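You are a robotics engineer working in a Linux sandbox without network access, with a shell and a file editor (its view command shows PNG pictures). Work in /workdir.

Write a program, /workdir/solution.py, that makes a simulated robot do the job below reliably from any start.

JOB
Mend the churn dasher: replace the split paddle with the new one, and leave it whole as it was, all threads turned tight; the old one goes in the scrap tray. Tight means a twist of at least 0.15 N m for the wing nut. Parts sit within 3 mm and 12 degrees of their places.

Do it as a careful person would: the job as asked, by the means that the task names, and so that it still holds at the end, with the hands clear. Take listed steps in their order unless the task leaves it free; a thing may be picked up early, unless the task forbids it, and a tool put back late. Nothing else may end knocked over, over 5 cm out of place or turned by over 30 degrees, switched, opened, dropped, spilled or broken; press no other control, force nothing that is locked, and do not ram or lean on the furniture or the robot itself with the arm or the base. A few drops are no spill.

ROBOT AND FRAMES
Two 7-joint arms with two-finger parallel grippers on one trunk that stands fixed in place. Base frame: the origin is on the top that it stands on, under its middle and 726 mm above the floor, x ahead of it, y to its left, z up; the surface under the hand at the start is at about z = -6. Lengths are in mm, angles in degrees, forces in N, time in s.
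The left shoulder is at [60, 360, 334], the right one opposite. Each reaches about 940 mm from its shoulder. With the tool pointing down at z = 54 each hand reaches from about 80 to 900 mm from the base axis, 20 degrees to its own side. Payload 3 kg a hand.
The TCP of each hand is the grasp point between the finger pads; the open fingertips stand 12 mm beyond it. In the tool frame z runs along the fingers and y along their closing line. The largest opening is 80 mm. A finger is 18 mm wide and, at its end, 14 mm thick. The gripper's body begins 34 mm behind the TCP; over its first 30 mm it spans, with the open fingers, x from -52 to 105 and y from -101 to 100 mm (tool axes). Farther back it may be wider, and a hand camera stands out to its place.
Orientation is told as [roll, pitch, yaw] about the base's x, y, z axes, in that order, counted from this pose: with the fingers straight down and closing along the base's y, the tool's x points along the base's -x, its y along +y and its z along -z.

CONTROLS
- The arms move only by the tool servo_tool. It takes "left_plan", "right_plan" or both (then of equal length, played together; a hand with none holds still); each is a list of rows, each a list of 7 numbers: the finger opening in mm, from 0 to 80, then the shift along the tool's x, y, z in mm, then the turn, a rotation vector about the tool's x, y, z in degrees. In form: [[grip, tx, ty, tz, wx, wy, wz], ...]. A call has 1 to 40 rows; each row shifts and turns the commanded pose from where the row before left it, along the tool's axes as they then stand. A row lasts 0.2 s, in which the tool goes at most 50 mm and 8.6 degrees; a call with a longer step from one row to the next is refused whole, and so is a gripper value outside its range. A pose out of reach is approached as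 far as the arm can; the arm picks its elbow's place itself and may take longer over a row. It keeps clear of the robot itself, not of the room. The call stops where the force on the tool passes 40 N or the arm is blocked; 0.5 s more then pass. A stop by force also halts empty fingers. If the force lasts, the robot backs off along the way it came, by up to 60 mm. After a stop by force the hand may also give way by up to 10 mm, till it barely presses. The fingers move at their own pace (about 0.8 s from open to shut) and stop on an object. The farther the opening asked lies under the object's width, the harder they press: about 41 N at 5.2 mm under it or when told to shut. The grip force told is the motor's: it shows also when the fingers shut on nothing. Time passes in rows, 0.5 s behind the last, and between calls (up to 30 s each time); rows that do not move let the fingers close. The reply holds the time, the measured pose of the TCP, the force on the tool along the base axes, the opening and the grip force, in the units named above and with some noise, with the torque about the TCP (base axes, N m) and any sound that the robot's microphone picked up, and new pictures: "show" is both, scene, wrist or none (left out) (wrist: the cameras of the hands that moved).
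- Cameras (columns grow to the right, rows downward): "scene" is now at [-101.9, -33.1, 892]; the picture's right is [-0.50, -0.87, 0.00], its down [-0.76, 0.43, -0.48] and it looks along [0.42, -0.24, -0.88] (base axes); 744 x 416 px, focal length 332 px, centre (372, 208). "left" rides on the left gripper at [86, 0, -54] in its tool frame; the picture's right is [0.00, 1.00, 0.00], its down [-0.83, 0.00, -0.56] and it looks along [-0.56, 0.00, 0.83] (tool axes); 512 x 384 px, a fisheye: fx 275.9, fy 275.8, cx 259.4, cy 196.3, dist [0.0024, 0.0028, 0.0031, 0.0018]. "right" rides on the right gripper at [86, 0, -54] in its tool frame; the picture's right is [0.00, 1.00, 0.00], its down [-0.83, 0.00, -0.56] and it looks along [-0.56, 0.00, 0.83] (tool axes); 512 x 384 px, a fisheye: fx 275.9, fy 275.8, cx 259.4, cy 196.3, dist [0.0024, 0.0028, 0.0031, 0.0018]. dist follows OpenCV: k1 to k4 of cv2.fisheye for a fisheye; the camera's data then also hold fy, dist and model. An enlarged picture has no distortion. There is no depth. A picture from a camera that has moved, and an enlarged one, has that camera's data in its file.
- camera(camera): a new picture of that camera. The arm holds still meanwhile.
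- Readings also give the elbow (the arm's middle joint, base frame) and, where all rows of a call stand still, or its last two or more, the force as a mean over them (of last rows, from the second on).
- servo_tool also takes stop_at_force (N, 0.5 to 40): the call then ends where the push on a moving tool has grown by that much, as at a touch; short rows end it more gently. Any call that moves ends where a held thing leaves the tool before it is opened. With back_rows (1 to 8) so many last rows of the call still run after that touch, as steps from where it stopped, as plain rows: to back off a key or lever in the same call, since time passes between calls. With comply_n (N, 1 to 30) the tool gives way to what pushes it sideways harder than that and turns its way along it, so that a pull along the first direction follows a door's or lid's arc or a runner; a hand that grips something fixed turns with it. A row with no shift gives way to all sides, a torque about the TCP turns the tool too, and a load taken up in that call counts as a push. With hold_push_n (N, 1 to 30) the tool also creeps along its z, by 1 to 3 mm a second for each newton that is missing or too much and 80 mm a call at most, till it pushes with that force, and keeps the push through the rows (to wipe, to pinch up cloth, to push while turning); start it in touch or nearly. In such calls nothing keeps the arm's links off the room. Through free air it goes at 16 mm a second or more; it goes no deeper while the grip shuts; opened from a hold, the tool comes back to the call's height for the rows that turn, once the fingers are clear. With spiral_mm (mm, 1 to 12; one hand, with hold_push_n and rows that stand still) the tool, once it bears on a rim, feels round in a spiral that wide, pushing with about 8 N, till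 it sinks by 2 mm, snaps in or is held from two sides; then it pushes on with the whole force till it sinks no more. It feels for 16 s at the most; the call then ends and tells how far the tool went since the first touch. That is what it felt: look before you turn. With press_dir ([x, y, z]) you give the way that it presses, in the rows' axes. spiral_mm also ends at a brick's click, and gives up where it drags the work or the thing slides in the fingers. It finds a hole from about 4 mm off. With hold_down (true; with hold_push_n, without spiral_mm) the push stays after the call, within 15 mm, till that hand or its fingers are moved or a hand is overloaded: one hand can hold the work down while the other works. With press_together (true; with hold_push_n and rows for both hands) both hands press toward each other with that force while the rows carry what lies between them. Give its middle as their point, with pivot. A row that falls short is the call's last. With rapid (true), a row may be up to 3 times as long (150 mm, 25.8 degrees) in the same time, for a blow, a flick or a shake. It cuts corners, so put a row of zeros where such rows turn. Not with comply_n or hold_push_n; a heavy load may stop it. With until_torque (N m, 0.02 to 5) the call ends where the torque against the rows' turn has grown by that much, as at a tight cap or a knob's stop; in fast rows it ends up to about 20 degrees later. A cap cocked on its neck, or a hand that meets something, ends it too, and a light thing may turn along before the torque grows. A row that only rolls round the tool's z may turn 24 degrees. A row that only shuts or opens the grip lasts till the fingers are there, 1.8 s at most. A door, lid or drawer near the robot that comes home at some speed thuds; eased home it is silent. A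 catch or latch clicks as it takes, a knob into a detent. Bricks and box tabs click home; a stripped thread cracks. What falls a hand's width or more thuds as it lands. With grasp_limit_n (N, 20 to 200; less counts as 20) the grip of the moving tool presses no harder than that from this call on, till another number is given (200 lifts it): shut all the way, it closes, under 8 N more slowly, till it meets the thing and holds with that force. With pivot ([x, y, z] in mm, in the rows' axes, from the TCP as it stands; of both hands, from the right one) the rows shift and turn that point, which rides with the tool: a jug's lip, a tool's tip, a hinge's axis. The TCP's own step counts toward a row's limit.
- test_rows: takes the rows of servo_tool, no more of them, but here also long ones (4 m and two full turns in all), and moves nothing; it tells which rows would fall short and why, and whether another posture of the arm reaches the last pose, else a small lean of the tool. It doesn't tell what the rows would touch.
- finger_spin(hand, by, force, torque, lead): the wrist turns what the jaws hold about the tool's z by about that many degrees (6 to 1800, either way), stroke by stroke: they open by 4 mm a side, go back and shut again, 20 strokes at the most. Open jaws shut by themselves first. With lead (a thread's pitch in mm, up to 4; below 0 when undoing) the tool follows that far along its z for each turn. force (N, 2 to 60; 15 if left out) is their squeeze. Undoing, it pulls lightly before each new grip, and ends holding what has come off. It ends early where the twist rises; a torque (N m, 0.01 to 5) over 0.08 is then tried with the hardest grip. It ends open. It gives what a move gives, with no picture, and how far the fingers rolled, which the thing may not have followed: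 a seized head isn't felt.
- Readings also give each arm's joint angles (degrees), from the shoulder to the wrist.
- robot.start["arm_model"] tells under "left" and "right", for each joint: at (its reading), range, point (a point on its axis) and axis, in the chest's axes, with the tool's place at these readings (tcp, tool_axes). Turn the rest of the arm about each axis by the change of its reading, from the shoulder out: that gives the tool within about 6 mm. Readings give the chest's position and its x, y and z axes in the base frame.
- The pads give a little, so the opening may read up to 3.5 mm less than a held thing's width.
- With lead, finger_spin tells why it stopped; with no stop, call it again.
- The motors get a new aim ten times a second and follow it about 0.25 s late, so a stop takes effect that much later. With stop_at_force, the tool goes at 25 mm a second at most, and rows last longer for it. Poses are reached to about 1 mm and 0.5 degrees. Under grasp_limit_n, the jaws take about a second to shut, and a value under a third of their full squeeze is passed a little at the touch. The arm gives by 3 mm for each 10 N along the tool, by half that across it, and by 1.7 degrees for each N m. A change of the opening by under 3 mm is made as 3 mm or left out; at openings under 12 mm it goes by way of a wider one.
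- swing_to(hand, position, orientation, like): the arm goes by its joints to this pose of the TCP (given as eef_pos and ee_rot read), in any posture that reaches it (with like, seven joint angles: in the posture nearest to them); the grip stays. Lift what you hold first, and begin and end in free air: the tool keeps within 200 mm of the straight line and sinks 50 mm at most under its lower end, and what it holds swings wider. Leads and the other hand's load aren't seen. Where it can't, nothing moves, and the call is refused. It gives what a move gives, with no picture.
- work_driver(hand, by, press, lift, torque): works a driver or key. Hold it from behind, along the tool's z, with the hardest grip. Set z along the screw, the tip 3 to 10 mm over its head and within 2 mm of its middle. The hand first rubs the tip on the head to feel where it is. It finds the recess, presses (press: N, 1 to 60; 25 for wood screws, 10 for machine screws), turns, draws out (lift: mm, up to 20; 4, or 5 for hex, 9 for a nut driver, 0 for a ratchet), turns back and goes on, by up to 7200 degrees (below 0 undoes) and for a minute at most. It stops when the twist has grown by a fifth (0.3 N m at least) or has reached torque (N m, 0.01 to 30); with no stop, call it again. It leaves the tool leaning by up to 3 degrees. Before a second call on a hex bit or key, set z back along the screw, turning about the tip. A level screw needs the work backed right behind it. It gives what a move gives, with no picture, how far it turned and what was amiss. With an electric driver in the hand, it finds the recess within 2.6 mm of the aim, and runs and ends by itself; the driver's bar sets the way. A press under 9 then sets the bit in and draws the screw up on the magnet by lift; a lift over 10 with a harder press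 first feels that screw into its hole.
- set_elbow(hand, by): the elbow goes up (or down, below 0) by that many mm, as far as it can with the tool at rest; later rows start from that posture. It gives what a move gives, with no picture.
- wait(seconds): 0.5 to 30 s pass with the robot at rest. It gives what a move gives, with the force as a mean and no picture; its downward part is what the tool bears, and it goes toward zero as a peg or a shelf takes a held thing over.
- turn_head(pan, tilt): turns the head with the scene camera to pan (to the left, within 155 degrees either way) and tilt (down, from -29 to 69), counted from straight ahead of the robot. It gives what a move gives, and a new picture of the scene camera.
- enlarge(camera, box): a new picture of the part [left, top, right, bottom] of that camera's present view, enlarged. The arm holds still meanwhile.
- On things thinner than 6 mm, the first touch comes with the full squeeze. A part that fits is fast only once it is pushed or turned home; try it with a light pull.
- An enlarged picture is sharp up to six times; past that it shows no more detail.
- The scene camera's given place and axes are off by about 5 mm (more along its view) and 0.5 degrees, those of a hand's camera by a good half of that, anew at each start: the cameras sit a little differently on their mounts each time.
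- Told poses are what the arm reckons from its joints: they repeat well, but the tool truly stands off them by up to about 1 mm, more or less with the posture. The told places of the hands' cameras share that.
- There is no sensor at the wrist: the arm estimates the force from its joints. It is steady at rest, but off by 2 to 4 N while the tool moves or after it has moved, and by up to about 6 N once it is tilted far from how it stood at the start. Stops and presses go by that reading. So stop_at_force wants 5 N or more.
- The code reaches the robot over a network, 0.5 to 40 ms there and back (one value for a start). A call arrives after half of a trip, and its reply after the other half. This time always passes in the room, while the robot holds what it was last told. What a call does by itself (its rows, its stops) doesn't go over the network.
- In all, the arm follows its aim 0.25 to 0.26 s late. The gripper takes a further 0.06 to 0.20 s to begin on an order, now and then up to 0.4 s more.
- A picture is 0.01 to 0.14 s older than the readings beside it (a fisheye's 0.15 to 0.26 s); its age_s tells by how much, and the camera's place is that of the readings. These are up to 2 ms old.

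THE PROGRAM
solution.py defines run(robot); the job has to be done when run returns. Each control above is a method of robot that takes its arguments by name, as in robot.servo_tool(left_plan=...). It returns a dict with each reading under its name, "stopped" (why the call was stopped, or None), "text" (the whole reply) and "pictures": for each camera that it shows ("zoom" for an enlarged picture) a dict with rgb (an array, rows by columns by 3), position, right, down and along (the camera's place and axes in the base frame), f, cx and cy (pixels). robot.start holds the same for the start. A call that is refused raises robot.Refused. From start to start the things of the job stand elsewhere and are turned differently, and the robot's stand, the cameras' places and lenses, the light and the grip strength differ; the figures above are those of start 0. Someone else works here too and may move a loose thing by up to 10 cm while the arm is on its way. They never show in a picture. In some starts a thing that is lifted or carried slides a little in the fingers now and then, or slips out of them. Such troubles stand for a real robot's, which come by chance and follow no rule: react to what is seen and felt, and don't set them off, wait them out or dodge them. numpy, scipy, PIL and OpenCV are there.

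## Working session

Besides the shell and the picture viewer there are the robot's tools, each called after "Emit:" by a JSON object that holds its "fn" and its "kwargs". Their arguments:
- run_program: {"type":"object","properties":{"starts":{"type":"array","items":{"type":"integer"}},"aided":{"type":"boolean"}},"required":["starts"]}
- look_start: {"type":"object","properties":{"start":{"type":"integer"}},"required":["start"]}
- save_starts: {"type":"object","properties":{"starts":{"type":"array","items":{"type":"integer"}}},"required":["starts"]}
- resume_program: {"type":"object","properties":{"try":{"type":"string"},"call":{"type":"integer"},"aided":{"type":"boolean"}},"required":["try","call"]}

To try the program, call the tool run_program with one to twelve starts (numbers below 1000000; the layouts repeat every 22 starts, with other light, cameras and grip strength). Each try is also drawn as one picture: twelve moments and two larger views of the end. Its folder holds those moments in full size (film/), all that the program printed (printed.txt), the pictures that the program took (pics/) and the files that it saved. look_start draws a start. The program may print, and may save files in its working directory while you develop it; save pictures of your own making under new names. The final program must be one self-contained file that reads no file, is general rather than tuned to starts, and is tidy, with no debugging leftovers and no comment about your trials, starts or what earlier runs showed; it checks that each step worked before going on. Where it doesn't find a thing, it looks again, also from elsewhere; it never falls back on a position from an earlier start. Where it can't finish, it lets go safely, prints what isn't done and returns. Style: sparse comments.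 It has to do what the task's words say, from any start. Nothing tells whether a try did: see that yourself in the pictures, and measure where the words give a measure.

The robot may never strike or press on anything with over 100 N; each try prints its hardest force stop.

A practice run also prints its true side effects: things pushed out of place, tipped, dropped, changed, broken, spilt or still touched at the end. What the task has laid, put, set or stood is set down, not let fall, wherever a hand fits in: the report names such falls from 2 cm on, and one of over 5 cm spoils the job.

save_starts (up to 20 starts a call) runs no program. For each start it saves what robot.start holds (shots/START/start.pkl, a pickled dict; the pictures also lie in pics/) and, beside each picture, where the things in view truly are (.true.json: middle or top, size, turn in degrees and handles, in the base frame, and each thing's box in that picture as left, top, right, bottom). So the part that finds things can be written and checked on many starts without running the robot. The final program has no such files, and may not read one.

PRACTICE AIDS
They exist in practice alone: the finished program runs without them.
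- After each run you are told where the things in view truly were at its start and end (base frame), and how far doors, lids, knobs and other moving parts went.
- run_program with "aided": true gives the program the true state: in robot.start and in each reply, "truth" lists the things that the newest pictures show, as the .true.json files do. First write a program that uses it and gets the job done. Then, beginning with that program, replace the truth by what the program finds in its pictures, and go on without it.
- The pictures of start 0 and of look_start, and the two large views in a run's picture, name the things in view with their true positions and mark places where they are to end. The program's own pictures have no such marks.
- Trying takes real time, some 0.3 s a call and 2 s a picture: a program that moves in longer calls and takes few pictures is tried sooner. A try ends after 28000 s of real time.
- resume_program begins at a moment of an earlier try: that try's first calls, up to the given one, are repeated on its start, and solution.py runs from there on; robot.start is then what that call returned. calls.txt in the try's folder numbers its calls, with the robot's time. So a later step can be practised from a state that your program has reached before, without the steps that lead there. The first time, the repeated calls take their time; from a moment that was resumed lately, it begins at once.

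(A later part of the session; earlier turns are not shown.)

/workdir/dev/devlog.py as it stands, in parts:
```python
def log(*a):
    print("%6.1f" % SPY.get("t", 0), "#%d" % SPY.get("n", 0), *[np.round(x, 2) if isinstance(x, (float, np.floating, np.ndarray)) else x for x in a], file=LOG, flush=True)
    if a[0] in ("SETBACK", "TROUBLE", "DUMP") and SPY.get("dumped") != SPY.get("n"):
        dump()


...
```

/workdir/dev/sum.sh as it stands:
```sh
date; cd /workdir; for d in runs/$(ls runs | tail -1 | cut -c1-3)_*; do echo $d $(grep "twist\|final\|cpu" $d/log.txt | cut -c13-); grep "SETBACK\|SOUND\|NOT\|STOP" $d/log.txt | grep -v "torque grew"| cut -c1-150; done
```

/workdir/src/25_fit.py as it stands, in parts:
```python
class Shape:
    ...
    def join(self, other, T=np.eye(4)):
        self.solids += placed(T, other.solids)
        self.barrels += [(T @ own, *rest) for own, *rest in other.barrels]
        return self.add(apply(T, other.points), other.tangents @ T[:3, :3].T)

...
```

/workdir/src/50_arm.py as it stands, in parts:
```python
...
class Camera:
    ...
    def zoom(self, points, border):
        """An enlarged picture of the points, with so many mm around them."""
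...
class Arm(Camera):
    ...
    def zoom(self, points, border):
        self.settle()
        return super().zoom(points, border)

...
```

Emit:
{"fn": "run_program", "kwargs": {"starts": [1040,1062,6,116,138,1008,1009,1010,1011,1012,1013,1014], "aided": true}}

```text
start 1040: the program ran to its end; ended at 724 s after 492 calls; force stops 0; side effects: none; picture: runs/068_start1040/film.png
truly, at the start (base frame, mm): paddle middle [203.0, -280.0, 17.0], turned -110.0 degrees; paddle middle [97.0, -97.0, 146.0], turned 45.0 degrees; brass collar middle [97.0, -97.0, 168.0], turned -45.0 degrees; wing nut middle [97.0, -97.0, 182.0], turned -45.0 degrees; split paddle middle [97.0, -97.0, 96.0], turned -45.0 degrees; dash scrap top [442.0, -383.0, 3.0], turned -28.0 degrees; leaflet middle [429.0, -22.0, 131.0], turned -31.0 degrees; scrap tray middle [442.0, -383.0, 16.0], turned -28.0 degrees
truly, at the end (base frame, mm): paddle middle [97.0, -97.0, 97.0], turned 135.0 degrees; spacer middle [97.0, -97.0, 122.0], turned -39.0 degrees; paddle middle [97.0, -97.0, 146.0], turned -132.0 degrees; brass collar middle [97.0, -96.0, 168.0], turned 24.0 degrees; wing nut middle [97.0, -97.0, 182.0], turned 130.0 degrees; split paddle middle [442.0, -384.0, 21.0], turned 153.0 degrees; dash scrap top [442.0, -383.0, 3.0], turned -28.0 degrees
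Trying again: the upper paddle slipped out of the fingers.
Trying again: the split paddle slipped out of the fingers.
Trying again: the left arm has no room to go on from here.
The dasher is mended and the split paddle is in the scrap tray.

start 1062: the program ran to its end; ended at 687 s after 470 calls; force stops 0; side effects: none; picture: runs/068_start1062/film.png
truly, at the start (base frame, mm): paddle middle [203.0, -280.0, 13.0], turned -110.0 degrees; paddle middle [97.0, -97.0, 143.0], turned 45.0 degrees; wing nut middle [97.0, -97.0, 179.0], turned -45.0 degrees; split paddle middle [97.0, -97.0, 93.0], turned -45.0 degrees; dash scrap top [442.0, -383.0, -1.0], turned -28.0 degrees; leaflet middle [429.0, -22.0, 128.0], turned -31.0 degrees; scrap tray middle [442.0, -383.0, 13.0], turned -28.0 degrees
truly, at the end (base frame, mm): paddle middle [98.0, -97.0, 93.0], turned 134.0 degrees; spacer middle [97.0, -98.0, 118.0], turned -43.0 degrees; paddle middle [97.0, -97.0, 143.0], turned 43.0 degrees; brass collar middle [97.0, -98.0, 165.0], turned -53.0 degrees; wing nut middle [97.0, -97.0, 179.0], turned 39.0 degrees; split paddle middle [442.0, -383.0, 17.0], turned 152.0 degrees; dash scrap top [442.0, -383.0, -1.0], turned -28.0 degrees
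The dasher is mended and the split paddle is in the scrap tray.

start 6: the program ran to its end; ended at 885 s after 549 calls; force stops 0; side effects: none; picture: runs/068_start6/film.png
truly, at the start (base frame, mm): paddle middle [203.0, -280.0, 12.0], turned -110.0 degrees; paddle middle [97.0, -97.0, 142.0], turned 45.0 degrees; brass collar middle [97.0, -97.0, 164.0], turned -45.0 degrees; wing nut middle [97.0, -97.0, 178.0], turned -45.0 degrees; split paddle middle [97.0, -97.0, 92.0], turned -45.0 degrees; dash scrap top [442.0, -383.0, -2.0], turned -28.0 degrees; leaflet middle [429.0, -21.0, 127.0], turned -31.0 degrees
truly, at the end (base frame, mm): paddle middle [97.0, -97.0, 92.0], turned 133.0 degrees; spacer middle [97.0, -97.0, 117.0], turned -48.0 degrees; paddle middle [97.0, -97.0, 142.0], turned 43.0 degrees; brass collar middle [98.0, -97.0, 164.0], turned -14.0 degrees; wing nut middle [97.0, -97.0, 178.0], turned -88.0 degrees; split paddle middle [442.0, -383.0, 16.0], turned 152.0 degrees; dash scrap top [442.0, -383.0, -2.0], turned -28.0 degrees
Trying again: the left arm does not keep to its way.
Trying again: the left arm finds no clear way.
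Trying again: the left arm finds no clear way.
Trying again: the left arm fell short.
Trying again: the wing nut did not catch the thread.
Trying again: the left arm has no room to go on from here.
The dasher is mended and the split paddle is in the scrap tray.

start 116: the program ran to its end; ended at 668 s after 448 calls; force stops 0; side effects: none; picture: runs/068_start116/film.png
truly, at the start (base frame, mm): paddle middle [203.0, -280.0, 12.0], turned -110.0 degrees; paddle middle [97.0, -97.0, 141.0], turned 45.0 degrees; brass collar middle [97.0, -97.0, 163.0], turned -45.0 degrees; wing nut middle [97.0, -97.0, 177.0], turned -45.0 degrees; split paddle middle [97.0, -97.0, 92.0], turned -45.0 degrees; dash scrap top [442.0, -383.0, -2.0], turned -28.0 degrees; leaflet middle [429.0, -21.0, 126.0], turned -31.0 degrees
truly, at the end (base frame, mm): paddle middle [97.0, -96.0, 92.0], turned 133.0 degrees; spacer middle [97.0, -97.0, 117.0], turned -19.0 degrees; paddle middle [97.0, -97.0, 142.0], turned 43.0 degrees; brass collar middle [98.0, -97.0, 163.0], turned -120.0 degrees; wing nut middle [97.0, -97.0, 177.0], turned 87.0 degrees; split paddle middle [442.0, -383.0, 16.0], turned 154.0 degrees; dash scrap top [442.0, -383.0, -2.0], turned -28.0 degrees
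The dasher is mended and the split paddle is in the scrap tray.

start 138: the program ran to its end; ended at 815 s after 513 calls; force stops 0; side effects: none; picture: runs/068_start138/film.png
truly, at the start (base frame, mm): paddle middle [203.0, -280.0, 16.0], turned -110.0 degrees; spacer middle [97.0, -97.0, 120.0], turned -45.0 degrees; paddle middle [97.0, -97.0, 145.0], turned 45.0 degrees; brass collar middle [97.0, -97.0, 167.0], turned -45.0 degrees; wing nut middle [97.0, -97.0, 181.0], turned -45.0 degrees; split paddle middle [97.0, -97.0, 95.0], turned -45.0 degrees; dash scrap top [442.0, -383.0, 2.0], turned -28.0 degrees; leaflet middle [429.0, -21.0, 130.0], turned -31.0 degrees
truly, at the end (base frame, mm): paddle middle [97.0, -97.0, 96.0], turned 134.0 degrees; spacer middle [98.0, -97.0, 121.0], turned -16.0 degrees; paddle middle [97.0, -97.0, 145.0], turned 48.0 degrees; brass collar middle [98.0, -97.0, 167.0], turned -40.0 degrees; wing nut middle [97.0, -97.0, 181.0], turned 57.0 degrees; split paddle middle [442.0, -384.0, 20.0], turned 151.0 degrees; dash scrap top [442.0, -383.0, 2.0], turned -28.0 degrees
Trying again: the left arm was stopped on its way.
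Trying again: the left arm does not keep to its way.
Trying again: the left arm fell short.
Trying again: the left arm finds no clear way.
The dasher is mended and the split paddle is in the scrap tray.

start 1008: the program ran to its end; ended at 1018 s after 676 calls; force stops 0; side effects: none; picture: runs/068_start1008/film.png
truly, at the start (base frame, mm): paddle middle [329.0, -366.0, 11.0], turned 109.0 degrees; paddle middle [115.0, -87.0, 141.0], turned 50.0 degrees; brass collar middle [115.0, -87.0, 163.0], turned -40.0 degrees; wing nut middle [115.0, -87.0, 177.0], turned -40.0 degrees; split paddle middle [115.0, -87.0, 91.0], turned -40.0 degrees; dash scrap top [526.0, -427.0, -3.0], turned -47.0 degrees; leaflet middle [517.0, -64.0, 126.0], turned -58.0 degrees; scrap tray middle [526.0, -427.0, 11.0], turned -47.0 degrees
truly, at the end (base frame, mm): paddle middle [115.0, -87.0, 91.0], turned -44.0 degrees; spacer middle [115.0, -88.0, 116.0], turned 145.0 degrees; paddle middle [115.0, -87.0, 141.0], turned 42.0 degrees; brass collar middle [115.0, -87.0, 163.0], turned -51.0 degrees; wing nut middle [115.0, -87.0, 177.0], turned 65.0 degrees; split paddle middle [514.0, -414.0, 15.0], turned 131.0 degrees; dash scrap top [526.0, -427.0, -3.0], turned -47.0 degrees
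Trying again: the spacer is not where it was.
Trying again: the right arm fell short.
Trying again: the right arm fell short.
Trying again: the right arm fell short.
Trying again: the right arm fell short.
Trying again: the right arm fell short.
Trying again: the right arm fell short.
Trying again: the right arm fell short.
Trying again: the right arm fell short.
Trying again: the right arm fell short.
Trying again: the right arm fell short.
Trying again: the right arm fell short.
Trying again: the right arm fell short.
Trying again: the wing nut slipped out of the fingers.
The dasher is mended and the split paddle is in the scrap tray.

start 1009: the program ran to its end; ended at 722 s after 483 calls; force stops 0; side effects: none; picture: runs/068_start1009/film.png
truly, at the start (base frame, mm): paddle middle [84.0, -81.0, 10.0], turned 107.0 degrees; spacer middle [267.0, 168.0, 115.0], turned -93.0 degrees; paddle middle [267.0, 168.0, 140.0], turned -3.0 degrees; brass collar middle [267.0, 168.0, 162.0], turned -93.0 degrees; wing nut middle [267.0, 168.0, 176.0], turned -93.0 degrees; split paddle middle [267.0, 168.0, 90.0], turned -93.0 degrees; dash scrap top [259.0, -421.0, -4.0], turned -128.0 degrees; leaflet middle [597.0, 28.0, 125.0], turned -96.0 degrees
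truly, at the end (base frame, mm): paddle middle [267.0, 168.0, 90.0], turned 86.0 degrees; spacer middle [267.0, 168.0, 115.0], turned 40.0 degrees; paddle middle [267.0, 168.0, 140.0], turned -4.0 degrees; brass collar middle [267.0, 168.0, 162.0], turned -109.0 degrees; wing nut middle [267.0, 168.0, 176.0], turned -12.0 degrees; split paddle middle [271.0, -406.0, 14.0], turned 54.0 degrees; dash scrap top [259.0, -421.0, -4.0], turned -128.0 degrees
Trying again: the spacer is not where it was.
The dasher is mended and the split paddle is in the scrap tray.

start 1010: the program ran to its end; ended at 703 s after 467 calls; force stops 0; side effects: none; picture: runs/068_start1010/film.png
truly, at the start (base frame, mm): paddle middle [218.0, -118.0, 14.0], turned -70.0 degrees; spacer middle [258.0, 163.0, 119.0], turned -94.0 degrees; paddle middle [258.0, 163.0, 144.0], turned -4.0 degrees; brass collar middle [258.0, 163.0, 166.0], turned -94.0 degrees; wing nut middle [258.0, 163.0, 180.0], turned -94.0 degrees; split paddle middle [258.0, 163.0, 94.0], turned -94.0 degrees; dash scrap top [354.0, -336.0, 0.0], turned -63.0 degrees; leaflet middle [556.0, 38.0, 129.0], turned -81.0 degrees
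truly, at the end (base frame, mm): paddle middle [259.0, 163.0, 94.0], turned -96.0 degrees; spacer middle [258.0, 163.0, 119.0], turned -60.0 degrees; paddle middle [258.0, 163.0, 144.0], turned -10.0 degrees; brass collar middle [259.0, 163.0, 166.0], turned -62.0 degrees; wing nut middle [258.0, 163.0, 180.0], turned 85.0 degrees; split paddle middle [361.0, -352.0, 18.0], turned -62.0 degrees; dash scrap top [354.0, -336.0, 0.0], turned -63.0 degrees
Trying again: the brass collar is not where it was.
The dasher is mended and the split paddle is in the scrap tray.

start 1011: the program ran to its end; ended at 687 s after 458 calls; force stops 0; side effects: none; picture: runs/068_start1011/film.png
truly, at the start (base frame, mm): paddle middle [107.0, 36.0, 11.0], turned -8.0 degrees; spacer middle [70.0, -153.0, 116.0], turned 88.0 degrees; paddle middle [70.0, -153.0, 141.0], turned 178.0 degrees; brass collar middle [70.0, -153.0, 163.0], turned 88.0 degrees; wing nut middle [70.0, -153.0, 177.0], turned 88.0 degrees; split paddle middle [70.0, -153.0, 91.0], turned 88.0 degrees; dash scrap top [216.0, 279.0, -3.0], turned 85.0 degrees
truly, at the end (base frame, mm): paddle middle [70.0, -153.0, 91.0], turned 86.0 degrees; spacer middle [70.0, -153.0, 116.0], turned 85.0 degrees; paddle middle [70.0, -153.0, 141.0], turned 174.0 degrees; brass collar middle [70.0, -153.0, 163.0], turned 78.0 degrees; wing nut middle [70.0, -153.0, 177.0], turned -133.0 degrees; split paddle middle [215.0, 262.0, 15.0], turned -96.0 degrees; dash scrap top [216.0, 279.0, -3.0], turned 85.0 degrees
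The dasher is mended and the split paddle is in the scrap tray.

start 1012: the program ran to its end; ended at 829 s after 531 calls; force stops 0; side effects: none; picture: runs/068_start1012/film.png
truly, at the start (base frame, mm): paddle middle [309.0, -260.0, 10.0], turned -102.0 degrees; spacer middle [147.0, -93.0, 115.0], turned -40.0 degrees; paddle middle [147.0, -93.0, 139.0], turned 50.0 degrees; brass collar middle [147.0, -93.0, 161.0], turned -40.0 degrees; wing nut middle [147.0, -93.0, 175.0], turned -40.0 degrees; split paddle middle [147.0, -93.0, 90.0], turned -40.0 degrees; dash scrap top [531.0, -424.0, -4.0], turned -14.0 degrees; leaflet middle [522.0, -99.0, 124.0], turned -34.0 degrees; scrap tray middle [531.0, -424.0, 9.0], turned -14.0 degrees
truly, at the end (base frame, mm): paddle middle [147.0, -93.0, 90.0], turned -39.0 degrees; paddle middle [147.0, -93.0, 140.0], turned 54.0 degrees; brass collar middle [147.0, -94.0, 162.0], turned 89.0 degrees; wing nut middle [147.0, -93.0, 176.0], turned -165.0 degrees; split paddle middle [531.0, -424.0, 14.0], turned 167.0 degrees; dash scrap top [531.0, -424.0, -4.0], turned -14.0 degrees
Trying again: the left arm has no room to go on from here.
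Trying again: the brass collar is not where it was.
The dasher is mended and the split paddle is in the scrap tray.

start 1013: the program ran to its end; ended at 99 s after 57 calls; force stops 0; side effects: none; picture: runs/068_start1013/film.png
truly, at the start (base frame, mm): paddle middle [47.0, 131.0, 14.0], turned -125.0 degrees; spacer middle [328.0, 351.0, 119.0], turned -128.0 degrees; paddle middle [328.0, 351.0, 144.0], turned -38.0 degrees; brass collar middle [328.0, 351.0, 166.0], turned -128.0 degrees; wing nut middle [328.0, 351.0, 180.0], turned -128.0 degrees; split paddle middle [328.0, 351.0, 94.0], turned -128.0 degrees; dash scrap top [63.0, -138.0, 0.0], turned -122.0 degrees; leaflet middle [479.0, 60.0, 129.0], turned -108.0 degrees
truly, at the end (base frame, mm): paddle middle [47.0, 131.0, 14.0], turned -125.0 degrees; spacer middle [328.0, 351.0, 119.0], turned -128.0 degrees; paddle middle [328.0, 351.0, 144.0], turned -38.0 degrees; brass collar middle [328.0, 351.0, 166.0], turned -128.0 degrees; wing nut middle [328.0, 351.0, 180.0], turned -128.0 degrees; split paddle middle [328.0, 351.0, 94.0], turned -128.0 degrees; dash scrap top [63.0, -138.0, 0.0], turned -122.0 degrees
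Stopped: the hand cameras do not find the dasher. Not done: put the split paddle in the scrap tray, fit the new paddle, tighten the wing nut, check the dasher.

start 1014: the program ran to its end; ended at 718 s after 485 calls; force stops 0; side effects: none; picture: runs/068_start1014/film.png
truly, at the start (base frame, mm): paddle middle [246.0, -361.0, 17.0], turned 55.0 degrees; spacer middle [110.0, -88.0, 122.0], turned -39.0 degrees; paddle middle [110.0, -88.0, 147.0], turned 51.0 degrees; brass collar middle [110.0, -88.0, 169.0], turned -39.0 degrees; wing nut middle [110.0, -88.0, 183.0], turned -39.0 degrees; split paddle middle [110.0, -88.0, 97.0], turned -39.0 degrees; dash scrap top [452.0, -523.0, 3.0], turned -14.0 degrees; leaflet middle [536.0, -160.0, 132.0], turned -40.0 degrees
truly, at the end (base frame, mm): paddle middle [110.0, -88.0, 97.0], turned -39.0 degrees; spacer middle [110.0, -89.0, 122.0], turned -41.0 degrees; paddle middle [110.0, -88.0, 147.0], turned 41.0 degrees; brass collar middle [110.0, -88.0, 169.0], turned -38.0 degrees; wing nut middle [110.0, -88.0, 183.0], turned 100.0 degrees; split paddle middle [452.0, -523.0, 21.0], turned 164.0 degrees; dash scrap top [452.0, -523.0, 3.0], turned -14.0 degrees
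The dasher is mended and the split paddle is in the scrap tray.
```

```bash
cd /workdir && sh dev/sum.sh | uniq -f2 -c | cut -c1-130
```

```text
      1 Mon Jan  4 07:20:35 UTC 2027
      1 runs/068_start1008 twist 0.96 0.87 final rise 0.42 cpu 129.25
      1  382.7 #246 SETBACK the spacer is not where it was
     12  547.7 #374 SETBACK the right arm fell short
      1  782.5 #530 STOP servo_tool stopped in row 24 (right hand): the held thing left the tool; the commanded pose is now the me
      1  782.5 #530 SOUND heard: thud
      1  782.5 #530 SETBACK the wing nut slipped out of the fingers
      1 runs/068_start1009 twist 0.43 0.49 final rise 0.25 cpu 63.73
      1  409.4 #261 SETBACK the spacer is not where it was
      1 runs/068_start1010 twist 0.21 0.28 twist 0.6 0.61 final rise -0.6 cpu 59.17
      1  463.7 #302 SETBACK the brass collar is not where it was
      1 runs/068_start1011 twist 0.32 0.51 final rise 0.14 cpu 44.02
      1 runs/068_start1012 twist 0.52 0.45 final rise -0.07 cpu 91.9
      1  360.8 #215 SETBACK the left arm has no room to go on from here
      1  580.3 #374 SETBACK the brass collar is not where it was
      1 runs/068_start1013 pu 43.91
      1 runs/068_start1014 twist 0.52 0.48 final rise 0.07 cpu 66.69
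      1 runs/068_start1040 twist 0.62 0.59 final rise -0.34 cpu 50.37
      1  239.4 #153 STOP swing_to stopped (left hand): the held thing left the tool; the commanded pose is now the measured one
      1  239.4 #153 SETBACK the upper paddle slipped out of the fingers
      1  310.0 #205 STOP servo_tool stopped in row 7 (left hand): the held thing left the tool; the commanded pose is now the meas
      1  315.5 #207 SETBACK the split paddle slipped out of the fingers
      1  565.9 #396 SETBACK the left arm has no room to go on from here
      1 runs/068_start1062 twist 0.36 0.42 final rise -0.2 cpu 53.16
      1 runs/068_start116 twist 0.48 0.57 final rise 0.3 cpu 43.26
      1 runs/068_start138 twist 0.48 0.61 final rise 0.17 cpu 126.85
      1   60.7 #27 STOP swing_to stopped (left hand): the arm was blocked (forearm on something outside); the commanded pose is no
      1   60.7 #27 SETBACK the left arm was stopped on its way
      1   92.6 #35 SETBACK the left arm does not keep to its way
      1  220.8 #117 SETBACK the left arm fell short
      1  630.6 #402 SETBACK the left arm finds no clear way
      1 runs/068_start6 twist 0.5 0.41 final rise -0.11 cpu 125.74
      1   89.2 #38 SETBACK the left arm does not keep to its way
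      2  201.7 #114 SETBACK the left arm finds no clear way
      1  229.9 #118 SETBACK the left arm fell short
      1  712.1 #444 SETBACK the wing nut did not catch the thread
      1  733.5 #464 SETBACK the left arm has no room to go on from here
```

```bash
cd /workdir && cat > dev/brief.py <<'E'
import sys,re
run=sys.argv[1]; t0=float(sys.argv[2]) if len(sys.argv)>2 else 0; t1=float(sys.argv[3]) if len(sys.argv)>3 else 1e9
skip=sys.argv[4].split(',') if len(sys.argv)>4 else []
for l in open(f'/workdir/runs/{run}/log.txt'):
    w=l.split()
    try: t=float(w[0])
    except: continue
    if not t0<=t<=t1 or w[2] in ['truth','near/far','hover']+skip: continue
    if w[2]=='swing':
        m=re.search(r'^(.*swing \w+) \[(.*?)\] ([\d.]+) ([\d.]+) \[(.*?)\]',l); f=lambda s:','.join(str(round(float(x))) for x in s.split())
        l=m[1]+' '+f(m[2])+(' -> '+f(m[5])+' stray '+m[4] if float(m[4])>20 else '')
    print(re.sub(' +',' ',l).strip()[:170])
E
python3 dev/brief.py 068_start1013 0 200 swing; echo; python3 dev/brief.py 068_start138 0 130; echo;  python3 dev/brief.py 068_start1008 535 720 shaft,tip,sight,held,gripped; python3 - <<'E'
import cv2,glob,numpy as np
fs=sorted(glob.glob('/workdir/runs/068_start1013/pics/*zoom.png')); print([f[-12:-9] for f in fs])
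ims=[cv2.resize(cv2.imread(f),(380,380)) for f in fs[:2]+fs[-10::2]][:8]
while len(ims)<8: ims.append(ims[0]*0)
cv2.imwrite('/tmp/m.png',np.vstack([np.hstack(ims[:4]),np.hstack(ims[4:])]))
E
```

```text
16.2 #7 survey 0.29 0.9 0.88 0.76 0.6 0.97
19.7 #9 dasher [ 40.99 123.1 0. ] 0.22
19.7 #10 dasher [333.79 658.44 0. ] 0.16
19.7 #11 dasher [385.46 656.97 -0. ] 0.14
19.7 #12 dasher [525.46 500.01 0. ] 0.12
19.7 #13 dasher [211.86 227.84 0. ] 0.17
19.7 #14 dasher [561.68 471.51 0. ] 0.11
19.7 #15 dasher [468.6 588.39 0. ] 0.1
19.7 #16 dasher [277.46 531.03 0. ] 0.13
47.7 #18 dasher [ 35.29 133.15 0. ] 0.21
47.7 #19 dasher [520.37 510.71 0. ] 0.12
47.7 #20 dasher [-687.79 734.33 0. ] 0.54
57.9 #22 spot new paddle scene [ 52.58 132.09 0. ] [0. 0. 1.] 0.9
62.9 #25 calibrate left 0.88 [ 0.51 -3.24 -0.68]
75.0 #35 locate 0.45 [-674.91 756.07 -32.63] -153.98
76.2 #37 locate 0.4 [-674.66 755.98 -32.44] -152.26
81.5 #42 locate 0.1 [-696.35 731.64 2.59] -155.58
82.7 #44 locate 0.1 [-694.67 732.27 4.21] -154.23
88.2 #48 locate 0.53 [-673.99 760.85 -20.31] -155.61
89.4 #50 locate 0.5 [-677.76 758.84 -22.41] -154.33
89.4 #50 TROUBLE the hand cameras do not find the dasher
99.2 #57 cpu 43.91

15.9 #7 survey 0.25 0.91 0.88 0.65 0.89 0.81
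19.2 #9 dasher [ 93.76 -106.97 0. ] 0.79
23.5 #11 spot new paddle scene [ 179.27 -266.49 46. ] [-1. 0. 0.] 0.26
23.5 #12 spot new paddle scene [-272.97 -218.38 9.9 ] [0. 1. 0.] 0.3
29.6 #14 spot new paddle scene [ 205.34 -287.95 0. ] [0. 0. 1.] 0.83
35.4 #17 calibrate left 0.9 [ 1.69 0.56 -2.2 ]
37.7 #18 swing left 44,-10,4,90,8,85,-60
39.8 #19 swing left 60,-4,9,131,17,60,-120
40.9 #21 locate 0.74 [ 96.82 -96.43 -2.26] -45.29
42.2 #23 locate 0.75 [ 96.85 -96.42 -2.31] -45.31
55.7 #24 swing left 54,-21,13,125,8,65,-109
56.9 #25 swing left 55,-38,10,119,-2,71,-97
58.9 #26 swing left 55,-55,7,113,-12,76,-86
60.7 #27 STOP swing_to stopped (left hand): the arm was blocked (forearm on something outside); the commanded pose is now the measured one
60.7 #27 SETBACK the left arm was stopped on its way
67.9 #28 swing left 78,-69,20,107,-31,103,-57 -> 85,-67,20,106,-36,106,-53 stray 36.2
72.3 #29 swing left 79,-61,28,99,-22,107,-53
73.3 #30 swing left 73,-56,36,91,-8,107,-53 -> 80,-52,37,91,-14,109,-48 stray 32.67
78.3 #31 swing left 65,-54,48,86,-31,112,-51 -> 98,-26,54,82,-59,133,-32 stray 156.88
82.0 #32 swing left 81,-37,57,87,-42,124,-38 -> 95,-25,57,85,-52,133,-30 stray 64.34
86.6 #33 swing left 79,-33,61,88,-42,126,-28 -> 89,-24,60,86,-48,132,-23 stray 42.76
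90.8 #34 swing left 71,-34,64,89,-31,123,-37
92.6 #35 swing left 53,-43,67,91,-13,114,-51 -> 64,-26,71,90,-25,120,-37 stray 87.35
92.6 #35 SETBACK the left arm does not keep to its way
97.1 #36 swing left 49,-39,71,92,-11,114,-39
98.2 #37 swing left 35,-52,71,94,3,108,-41 -> 37,-46,73,94,-2,108,-36 stray 30.73
101.5 #38 swing left 29,-52,73,97,13,108,-43
102.5 #39 swing left 20,-58,73,99,28,108,-50
103.6 #40 swing left 11,-64,73,101,43,107,-58
104.7 #41 swing left 2,-70,74,104,57,107,-65
105.8 #42 swing left -6,-80,76,118,67,105,-58
106.7 #43 swing left -8,-82,77,122,70,103,-55 -> -6,-78,79,123,68,100,-54 stray 23.27
107.9 #44 swing left -7,-82,79,133,75,94,-44
108.8 #45 swing left -7,-84,79,137,78,93,-40 -> -6,-79,80,137,76,88,-39 stray 25.62
109.8 #47 shaft 0.69 [ 97.48 -96.74 -2.37] -45.29 3
109.8 #47 tip 0.0 [0. 0. 0.]
109.8 #47 nut 0.72 [ 0.06 -0.17 173.31] 136.47
113.4 #50 at nut 0.0 [ 0.02 -0.16 0.17]
114.5 #51 gripped 15.1 [ 0.02 -0.06 0.17]
118.9 #54 at nut 0.16 [-0.78 -0.26 -0.5 ]
120.5 #55 gripped 15.1 [-0.88 -0.26 -0.5 ]
127.1 #59 at nut 0.66 [0.72 0.44 0.5 ]
128.2 #60 gripped 15.1 [0.62 0.44 0.4 ]

543.5 #373 REFUSED swing_to it found no way there; nothing moved
547.7 #374 SETBACK the right arm fell short
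547.7 #374 plan wing nut 7.96 right [ 0. 0. 14.] -1.0 [114.64 -87.52 166.78]
547.7 #375 REFUSED swing_to it found no way there; nothing moved
549.2 #376 SETBACK the right arm fell short
549.2 #376 plan wing nut 3.26 right [ 0. 0. 14.] -1.0 [ 348.79 -207.58 -6.72]
551.3 #377 swing right 103,-71,-99,161,-92,69,-12 -> 104,-67,-99,160,-91,65,-12 stray 21.59
558.4 #382 lowered True [ 0.26 -0.68 -0.18] [-1.5 -0.5 0.7]
563.7 #386 plan wing nut 10.21 right [ 0. 0. 14.] -1.0 [114.64 -87.52 166.78]
570.6 #387 swing right 103,-67,-99,161,-91,65,-8
582.6 #399 REFUSED swing_to it found no way there; nothing moved
585.1 #400 SETBACK the right arm fell short
585.1 #400 plan wing nut 8.35 right [ 0. 0. 14.] -1.0 [114.64 -87.52 166.78]
585.1 #401 REFUSED swing_to it found no way there; nothing moved
586.7 #402 SETBACK the right arm fell short
586.7 #402 plan wing nut 3.09 right [ 0. 0. 14.] -1.0 [ 348.79 -207.58 -6.72]
588.3 #403 swing right 105,-61,-99,161,-88,59,-12
595.6 #408 lowered True [ 0.91 -0.65 -0.19] [0. 0.3 0.5]
601.1 #412 plan wing nut 10.58 right [ 0. 0. 14.] -1.0 [114.64 -87.52 166.78]
608.2 #413 swing right 105,-61,-100,160,-88,59,-12
620.4 #425 REFUSED swing_to it found no way there; nothing moved
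623.4 #426 SETBACK the right arm fell short
623.4 #426 plan wing nut 9.76 right [ 0. 0. 14.] -1.0 [114.64 -87.52 166.78]
623.4 #427 REFUSED swing_to it found no way there; nothing moved
624.9 #428 SETBACK the right arm fell short
624.9 #428 plan wing nut 3.19 right [ 0. 0. 14.] -1.0 [ 348.79 -207.58 -6.72]
626.6 #429 swing right 105,-61,-99,161,-88,59,-12
633.8 #434 lowered True [ 0.51 -0.22 -0.05] [-0.3 0.4 0.8]
639.5 #438 plan wing nut 11.81 right [ 0. 0. 14.] -1.0 [114.64 -87.52 166.78]
647.7 #439 swing right 106,-58,-99,160,-86,57,-12
659.9 #451 REFUSED swing_to it found no way there; nothing moved
663.7 #452 SETBACK the right arm fell short
663.7 #452 plan wing nut 7.85 right [ 0. 0. 14.] -1.0 [114.64 -87.52 166.78]
663.7 #453 REFUSED swing_to it found no way there; nothing moved
665.2 #454 SETBACK the right arm fell short
665.2 #454 plan wing nut 3.11 right [ 0. 0. 14.] -1.0 [ 348.79 -207.58 -6.72]
666.9 #455 swing right 103,-71,-99,161,-92,69,-12 -> 103,-67,-99,160,-90,65,-12 stray 20.24
674.1 #460 lowered True [ 0.33 -0.24 -0.22] [-2.9 -0.2 -0.3]
679.9 #464 plan wing nut 10.17 right [ 0. 0. 14.] -1.0 [114.64 -87.52 166.78]
686.2 #465 swing right 103,-72,-99,161,-93,70,-12 -> 103,-69,-99,161,-92,67,-12 stray 20.51
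698.4 #477 REFUSED swing_to it found no way there; nothing moved
700.7 #478 SETBACK the right arm fell short
700.7 #478 plan wing nut 8.31 right [ 0. 0. 14.] -1.0 [114.64 -87.52 166.78]
700.7 #479 REFUSED swing_to it found no way there; nothing moved
702.3 #480 SETBACK the right arm fell short
702.3 #480 plan wing nut 3.13 right [ 0. 0. 14.] -1.0 [ 348.79 -207.58 -6.72]
703.9 #481 swing right 105,-61,-99,161,-88,59,-12
711.0 #486 lowered True [-0.66 -0.48 -0.44] [-1. -0.4 0. ]
716.7 #490 plan wing nut 10.66 right [ 0. 0. 14.] -1.0 [114.64 -87.52 166.78]
['010', '011', '012', '014', '015', '017', '018', '020', '022', '023', '024', '027', '030', '042', '045', '051', '053', '058', '060']
```

View /tmp/m.png

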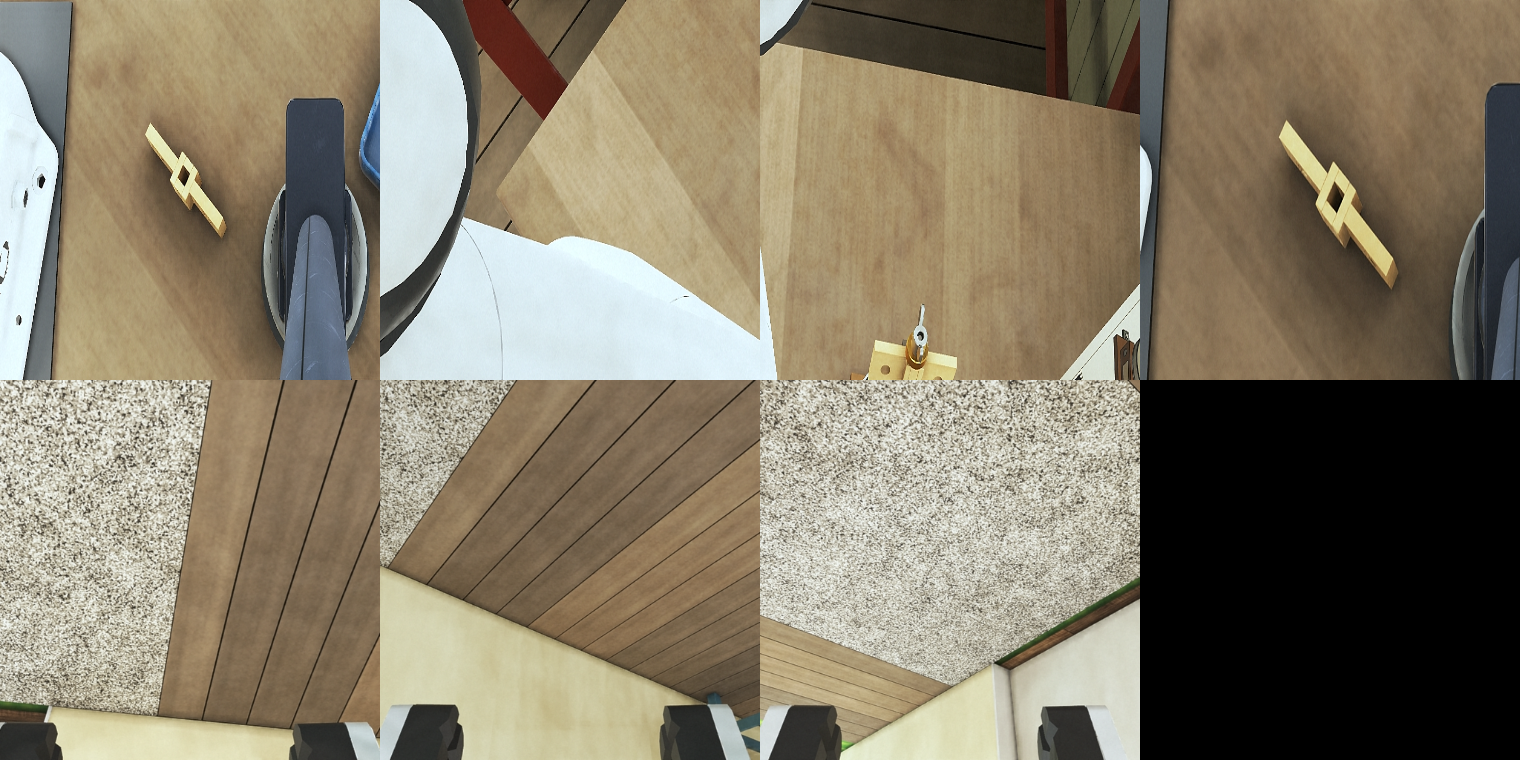

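```bash
cd /workdir && wc -l src/*.py && cat src/35_spot.py
```

```text
   82 src/00_head.py
  116 src/10_kin.py
   26 src/15_solid.py
   46 src/20_cam.py
  130 src/25_fit.py
   85 src/30_shapes.py
  113 src/35_spot.py
   93 src/40_things.py
  146 src/50_arm.py
  159 src/60_room.py
  286 src/70_bench.py
  119 src/80_plan.py
  409 src/90_job.py
 1810 total


def lattice(xs, ys, z):
    return [(x, y, z) for x in xs for y in ys]


class Overview:
    """A whole picture, with each pixel's colour taken relative to the table's."""

    def __init__(self, view, table, solids, balls, near):
        self.view, self.table, self.near = view, table, near
        self.grid = np.dstack(np.meshgrid(*map(np.arange, view.size)))
        self.ground = view.on_level(self.grid, table)[..., :2]
        self.free = ~self.covered(solids, balls)
        far = norm(self.ground - near)[self.free]
        colours = np.log(cv2.GaussianBlur(view.rgb, (0, 0), 0.7) + 4)
        red, green, blue = np.moveaxis(colours - np.median(colours[self.free][far <= np.quantile(far, 0.3)], 0), 2, 0)
        self.light, self.pale, self.green = green, blue - red, green - red

    def covered(self, solids, balls=()):
        rays = self.view.rays(self.grid[2::4, 2::4]).astype(np.float32)
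        hit, depth = np.zeros(rays.shape[:2], bool), np.full(rays.shape[:2], 25.0)
        for _ in range(40):
            gap = distance(self.view.eye + rays * depth[..., None], solids)
            hit |= gap < 2 + depth / 100
            depth += np.clip(gap, 4, 300)
        for centre, radius in zip(*balls):
            span = norm(centre - self.view.eye)
            if span > radius + 20:
                hit |= rays @ (centre - self.view.eye) > np.sqrt(span**2 - (1.15 * radius) ** 2)
        return cv2.resize(np.uint8(hit), self.view.size, interpolation=cv2.INTER_NEAREST) > 0

    def match(self, evidence, on, off):
        """The pose on the table that best puts the marks on onto the evidence and the marks off beside it."""
        spots = self.ground[(evidence > 0) & self.free & (norm(self.ground) < 1200)]
        if len(spots) < 50:
            return None, 0.0
        marks = np.vstack([on, off])
        weights = np.r_[np.full(len(on), 0.5 / len(on)), np.full(len(off), -0.5 / len(off))]
        evidence = cv2.GaussianBlur(np.float32(np.clip(evidence, -1, 1) * self.free), (0, 0), 1.5)
        rng, scale = np.random.default_rng(0), np.array([marks[:, 0].max(), marks[:, 0].max(), 1.5])
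        trials = np.c_[rng.choice(spots, 30000), rng.uniform(0, 7, 30000)] + rng.normal(0, scale / 2, (30000, 3))
        for spread in (0.15, 0.1, 0.06, 0.03, 0.015, 0.01):
            flat = (marks[:, 0] + 1j * marks[:, 1]) * np.exp(1j * trials[:, 2:]) + trials[:, :1] + 1j * trials[:, 1:2]
            pixels = self.view.pixels(np.dstack([flat.real, flat.imag, 0 * flat.real + marks[:, 2] + self.table]))
            worth = (self.view.sample(pixels, evidence) * self.view.inside(pixels)) @ weights
            best = trials[np.argsort(-worth)[:int(1000 * spread)]]
            trials = np.vstack([best, np.resize(best, (4000, 3)) + rng.normal(0, spread * scale, (4000, 3))])
        return frame((*best[0, :2], self.table), turn(Z, np.degrees(best[0, 2]))), worth.max()

    def tray(self):
        xs, ys = np.linspace(-70, 70, 6), np.linspace(-46, 46, 5)
        return self.match(5 * (self.pale - 0.65), lattice(xs, ys, 33),
                          lattice(xs, (-68, 68), 33) + lattice((-93, 93), ys, 33))

    def leaflet(self):
        paper = ndimage.minimum_filter(self.light + np.minimum(self.pale, 0.4), 3)
        gutters = lattice((-195, -105, 0, 105, 195), (20, 110, 240), 0) + lattice((40, 110, 180), (285,), 0)
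        drawings = lattice((-150, -50, 50, 150), (200,), 0) + lattice((50, 150), (55, 70), 0)
        around = lattice(np.linspace(-190, 190, 5), (-15,), 0) + lattice((-228, 228), (10, 60, 120, 180), 0)
        return self.match(3 * (paper - 0.4), apply(BOARD, gutters), apply(BOARD, drawings + around))

    def wall_votes(self):
        """Points on the table's level, and whether each shows the wall's colour."""
        keep = (self.free & (norm(self.ground) < 1100))[::5, ::5]
        return self.ground[::5, ::5][keep], ((self.green > 0.09) & (self.green > 0.58 * self.pale))[::5, ::5][keep]

    def bare(self):
        groove = ndimage.black_tophat(self.light, 7) > 0.16
        return self.free & (abs(self.light) < 0.6) & (abs(self.pale) < 0.2) & (abs(self.green) < 0.09) & ~groove

    def specks(self, strength, size):
        """The middles of patches, about size mm across, that stand out by their strength; the clearest first."""
        span = size * self.view.f[0] / (self.view.eye[2] - self.table)
        standing = ndimage.white_tophat(np.maximum(strength, 0), int(50 * span / size))
        weight = np.clip(standing - 0.8, 0, 2) * self.free * (norm(self.ground) < 1350)
        if not weight.any():
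            return []
        labels, count = ndimage.label(ndimage.distance_transform_edt(weight == 0) < span / 6)
        index = np.arange(1, count + 1)
        middles = np.reshape(ndimage.center_of_mass(weight > 0, labels, index), (-1, 2))[:, ::-1]
        sizes = [max(s.stop - s.start for s in box) for box in ndimage.find_objects(labels)]
        worth = np.minimum(ndimage.sum(weight, labels, index), span**2 / 10)
        worth /= 1 + (norm(self.view.on_level(middles, self.table)[:, :2] - self.near) / 350) ** 2
        return [middles[i] for i in np.argsort(-worth) if 0.3 < sizes[i] / span < 2.6]

    def wood(self):
        return np.minimum(self.light / 0.35, 1 + self.green / 0.03) - np.maximum(self.pale - 0.08, 0) / 0.08

    def dark(self):
        return -self.light / 0.35

    def white(self):
        return np.minimum(self.light / 0.3, self.pale / 0.13)

    def brass(self):
        return -self.pale / 0.18

    def steel(self):
        return np.maximum(abs(self.light - ndimage.uniform_filter(self.light, 31)) / 0.2, self.pale / 0.1)


def wall_solids(points, votes):
    """The half of the room that lies beyond the wall, if one is in view."""
    best, solids = 150, []
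    for yaw in range(0, 360, 2):
        depth = points @ turn(Z, yaw)[:2, 0]
        order = np.argsort(-depth)
        tally = np.cumsum(np.where(votes[order], 1, -1)) * (depth[order] > 100)
        if tally.max() > best:
            best, start = tally.max(), depth[order][tally.argmax()] - 10
            solids = [block((start, 3000), (-3000, 3000), (-800, 2000), frame(R=turn(Z, yaw)))]
    return solids
```

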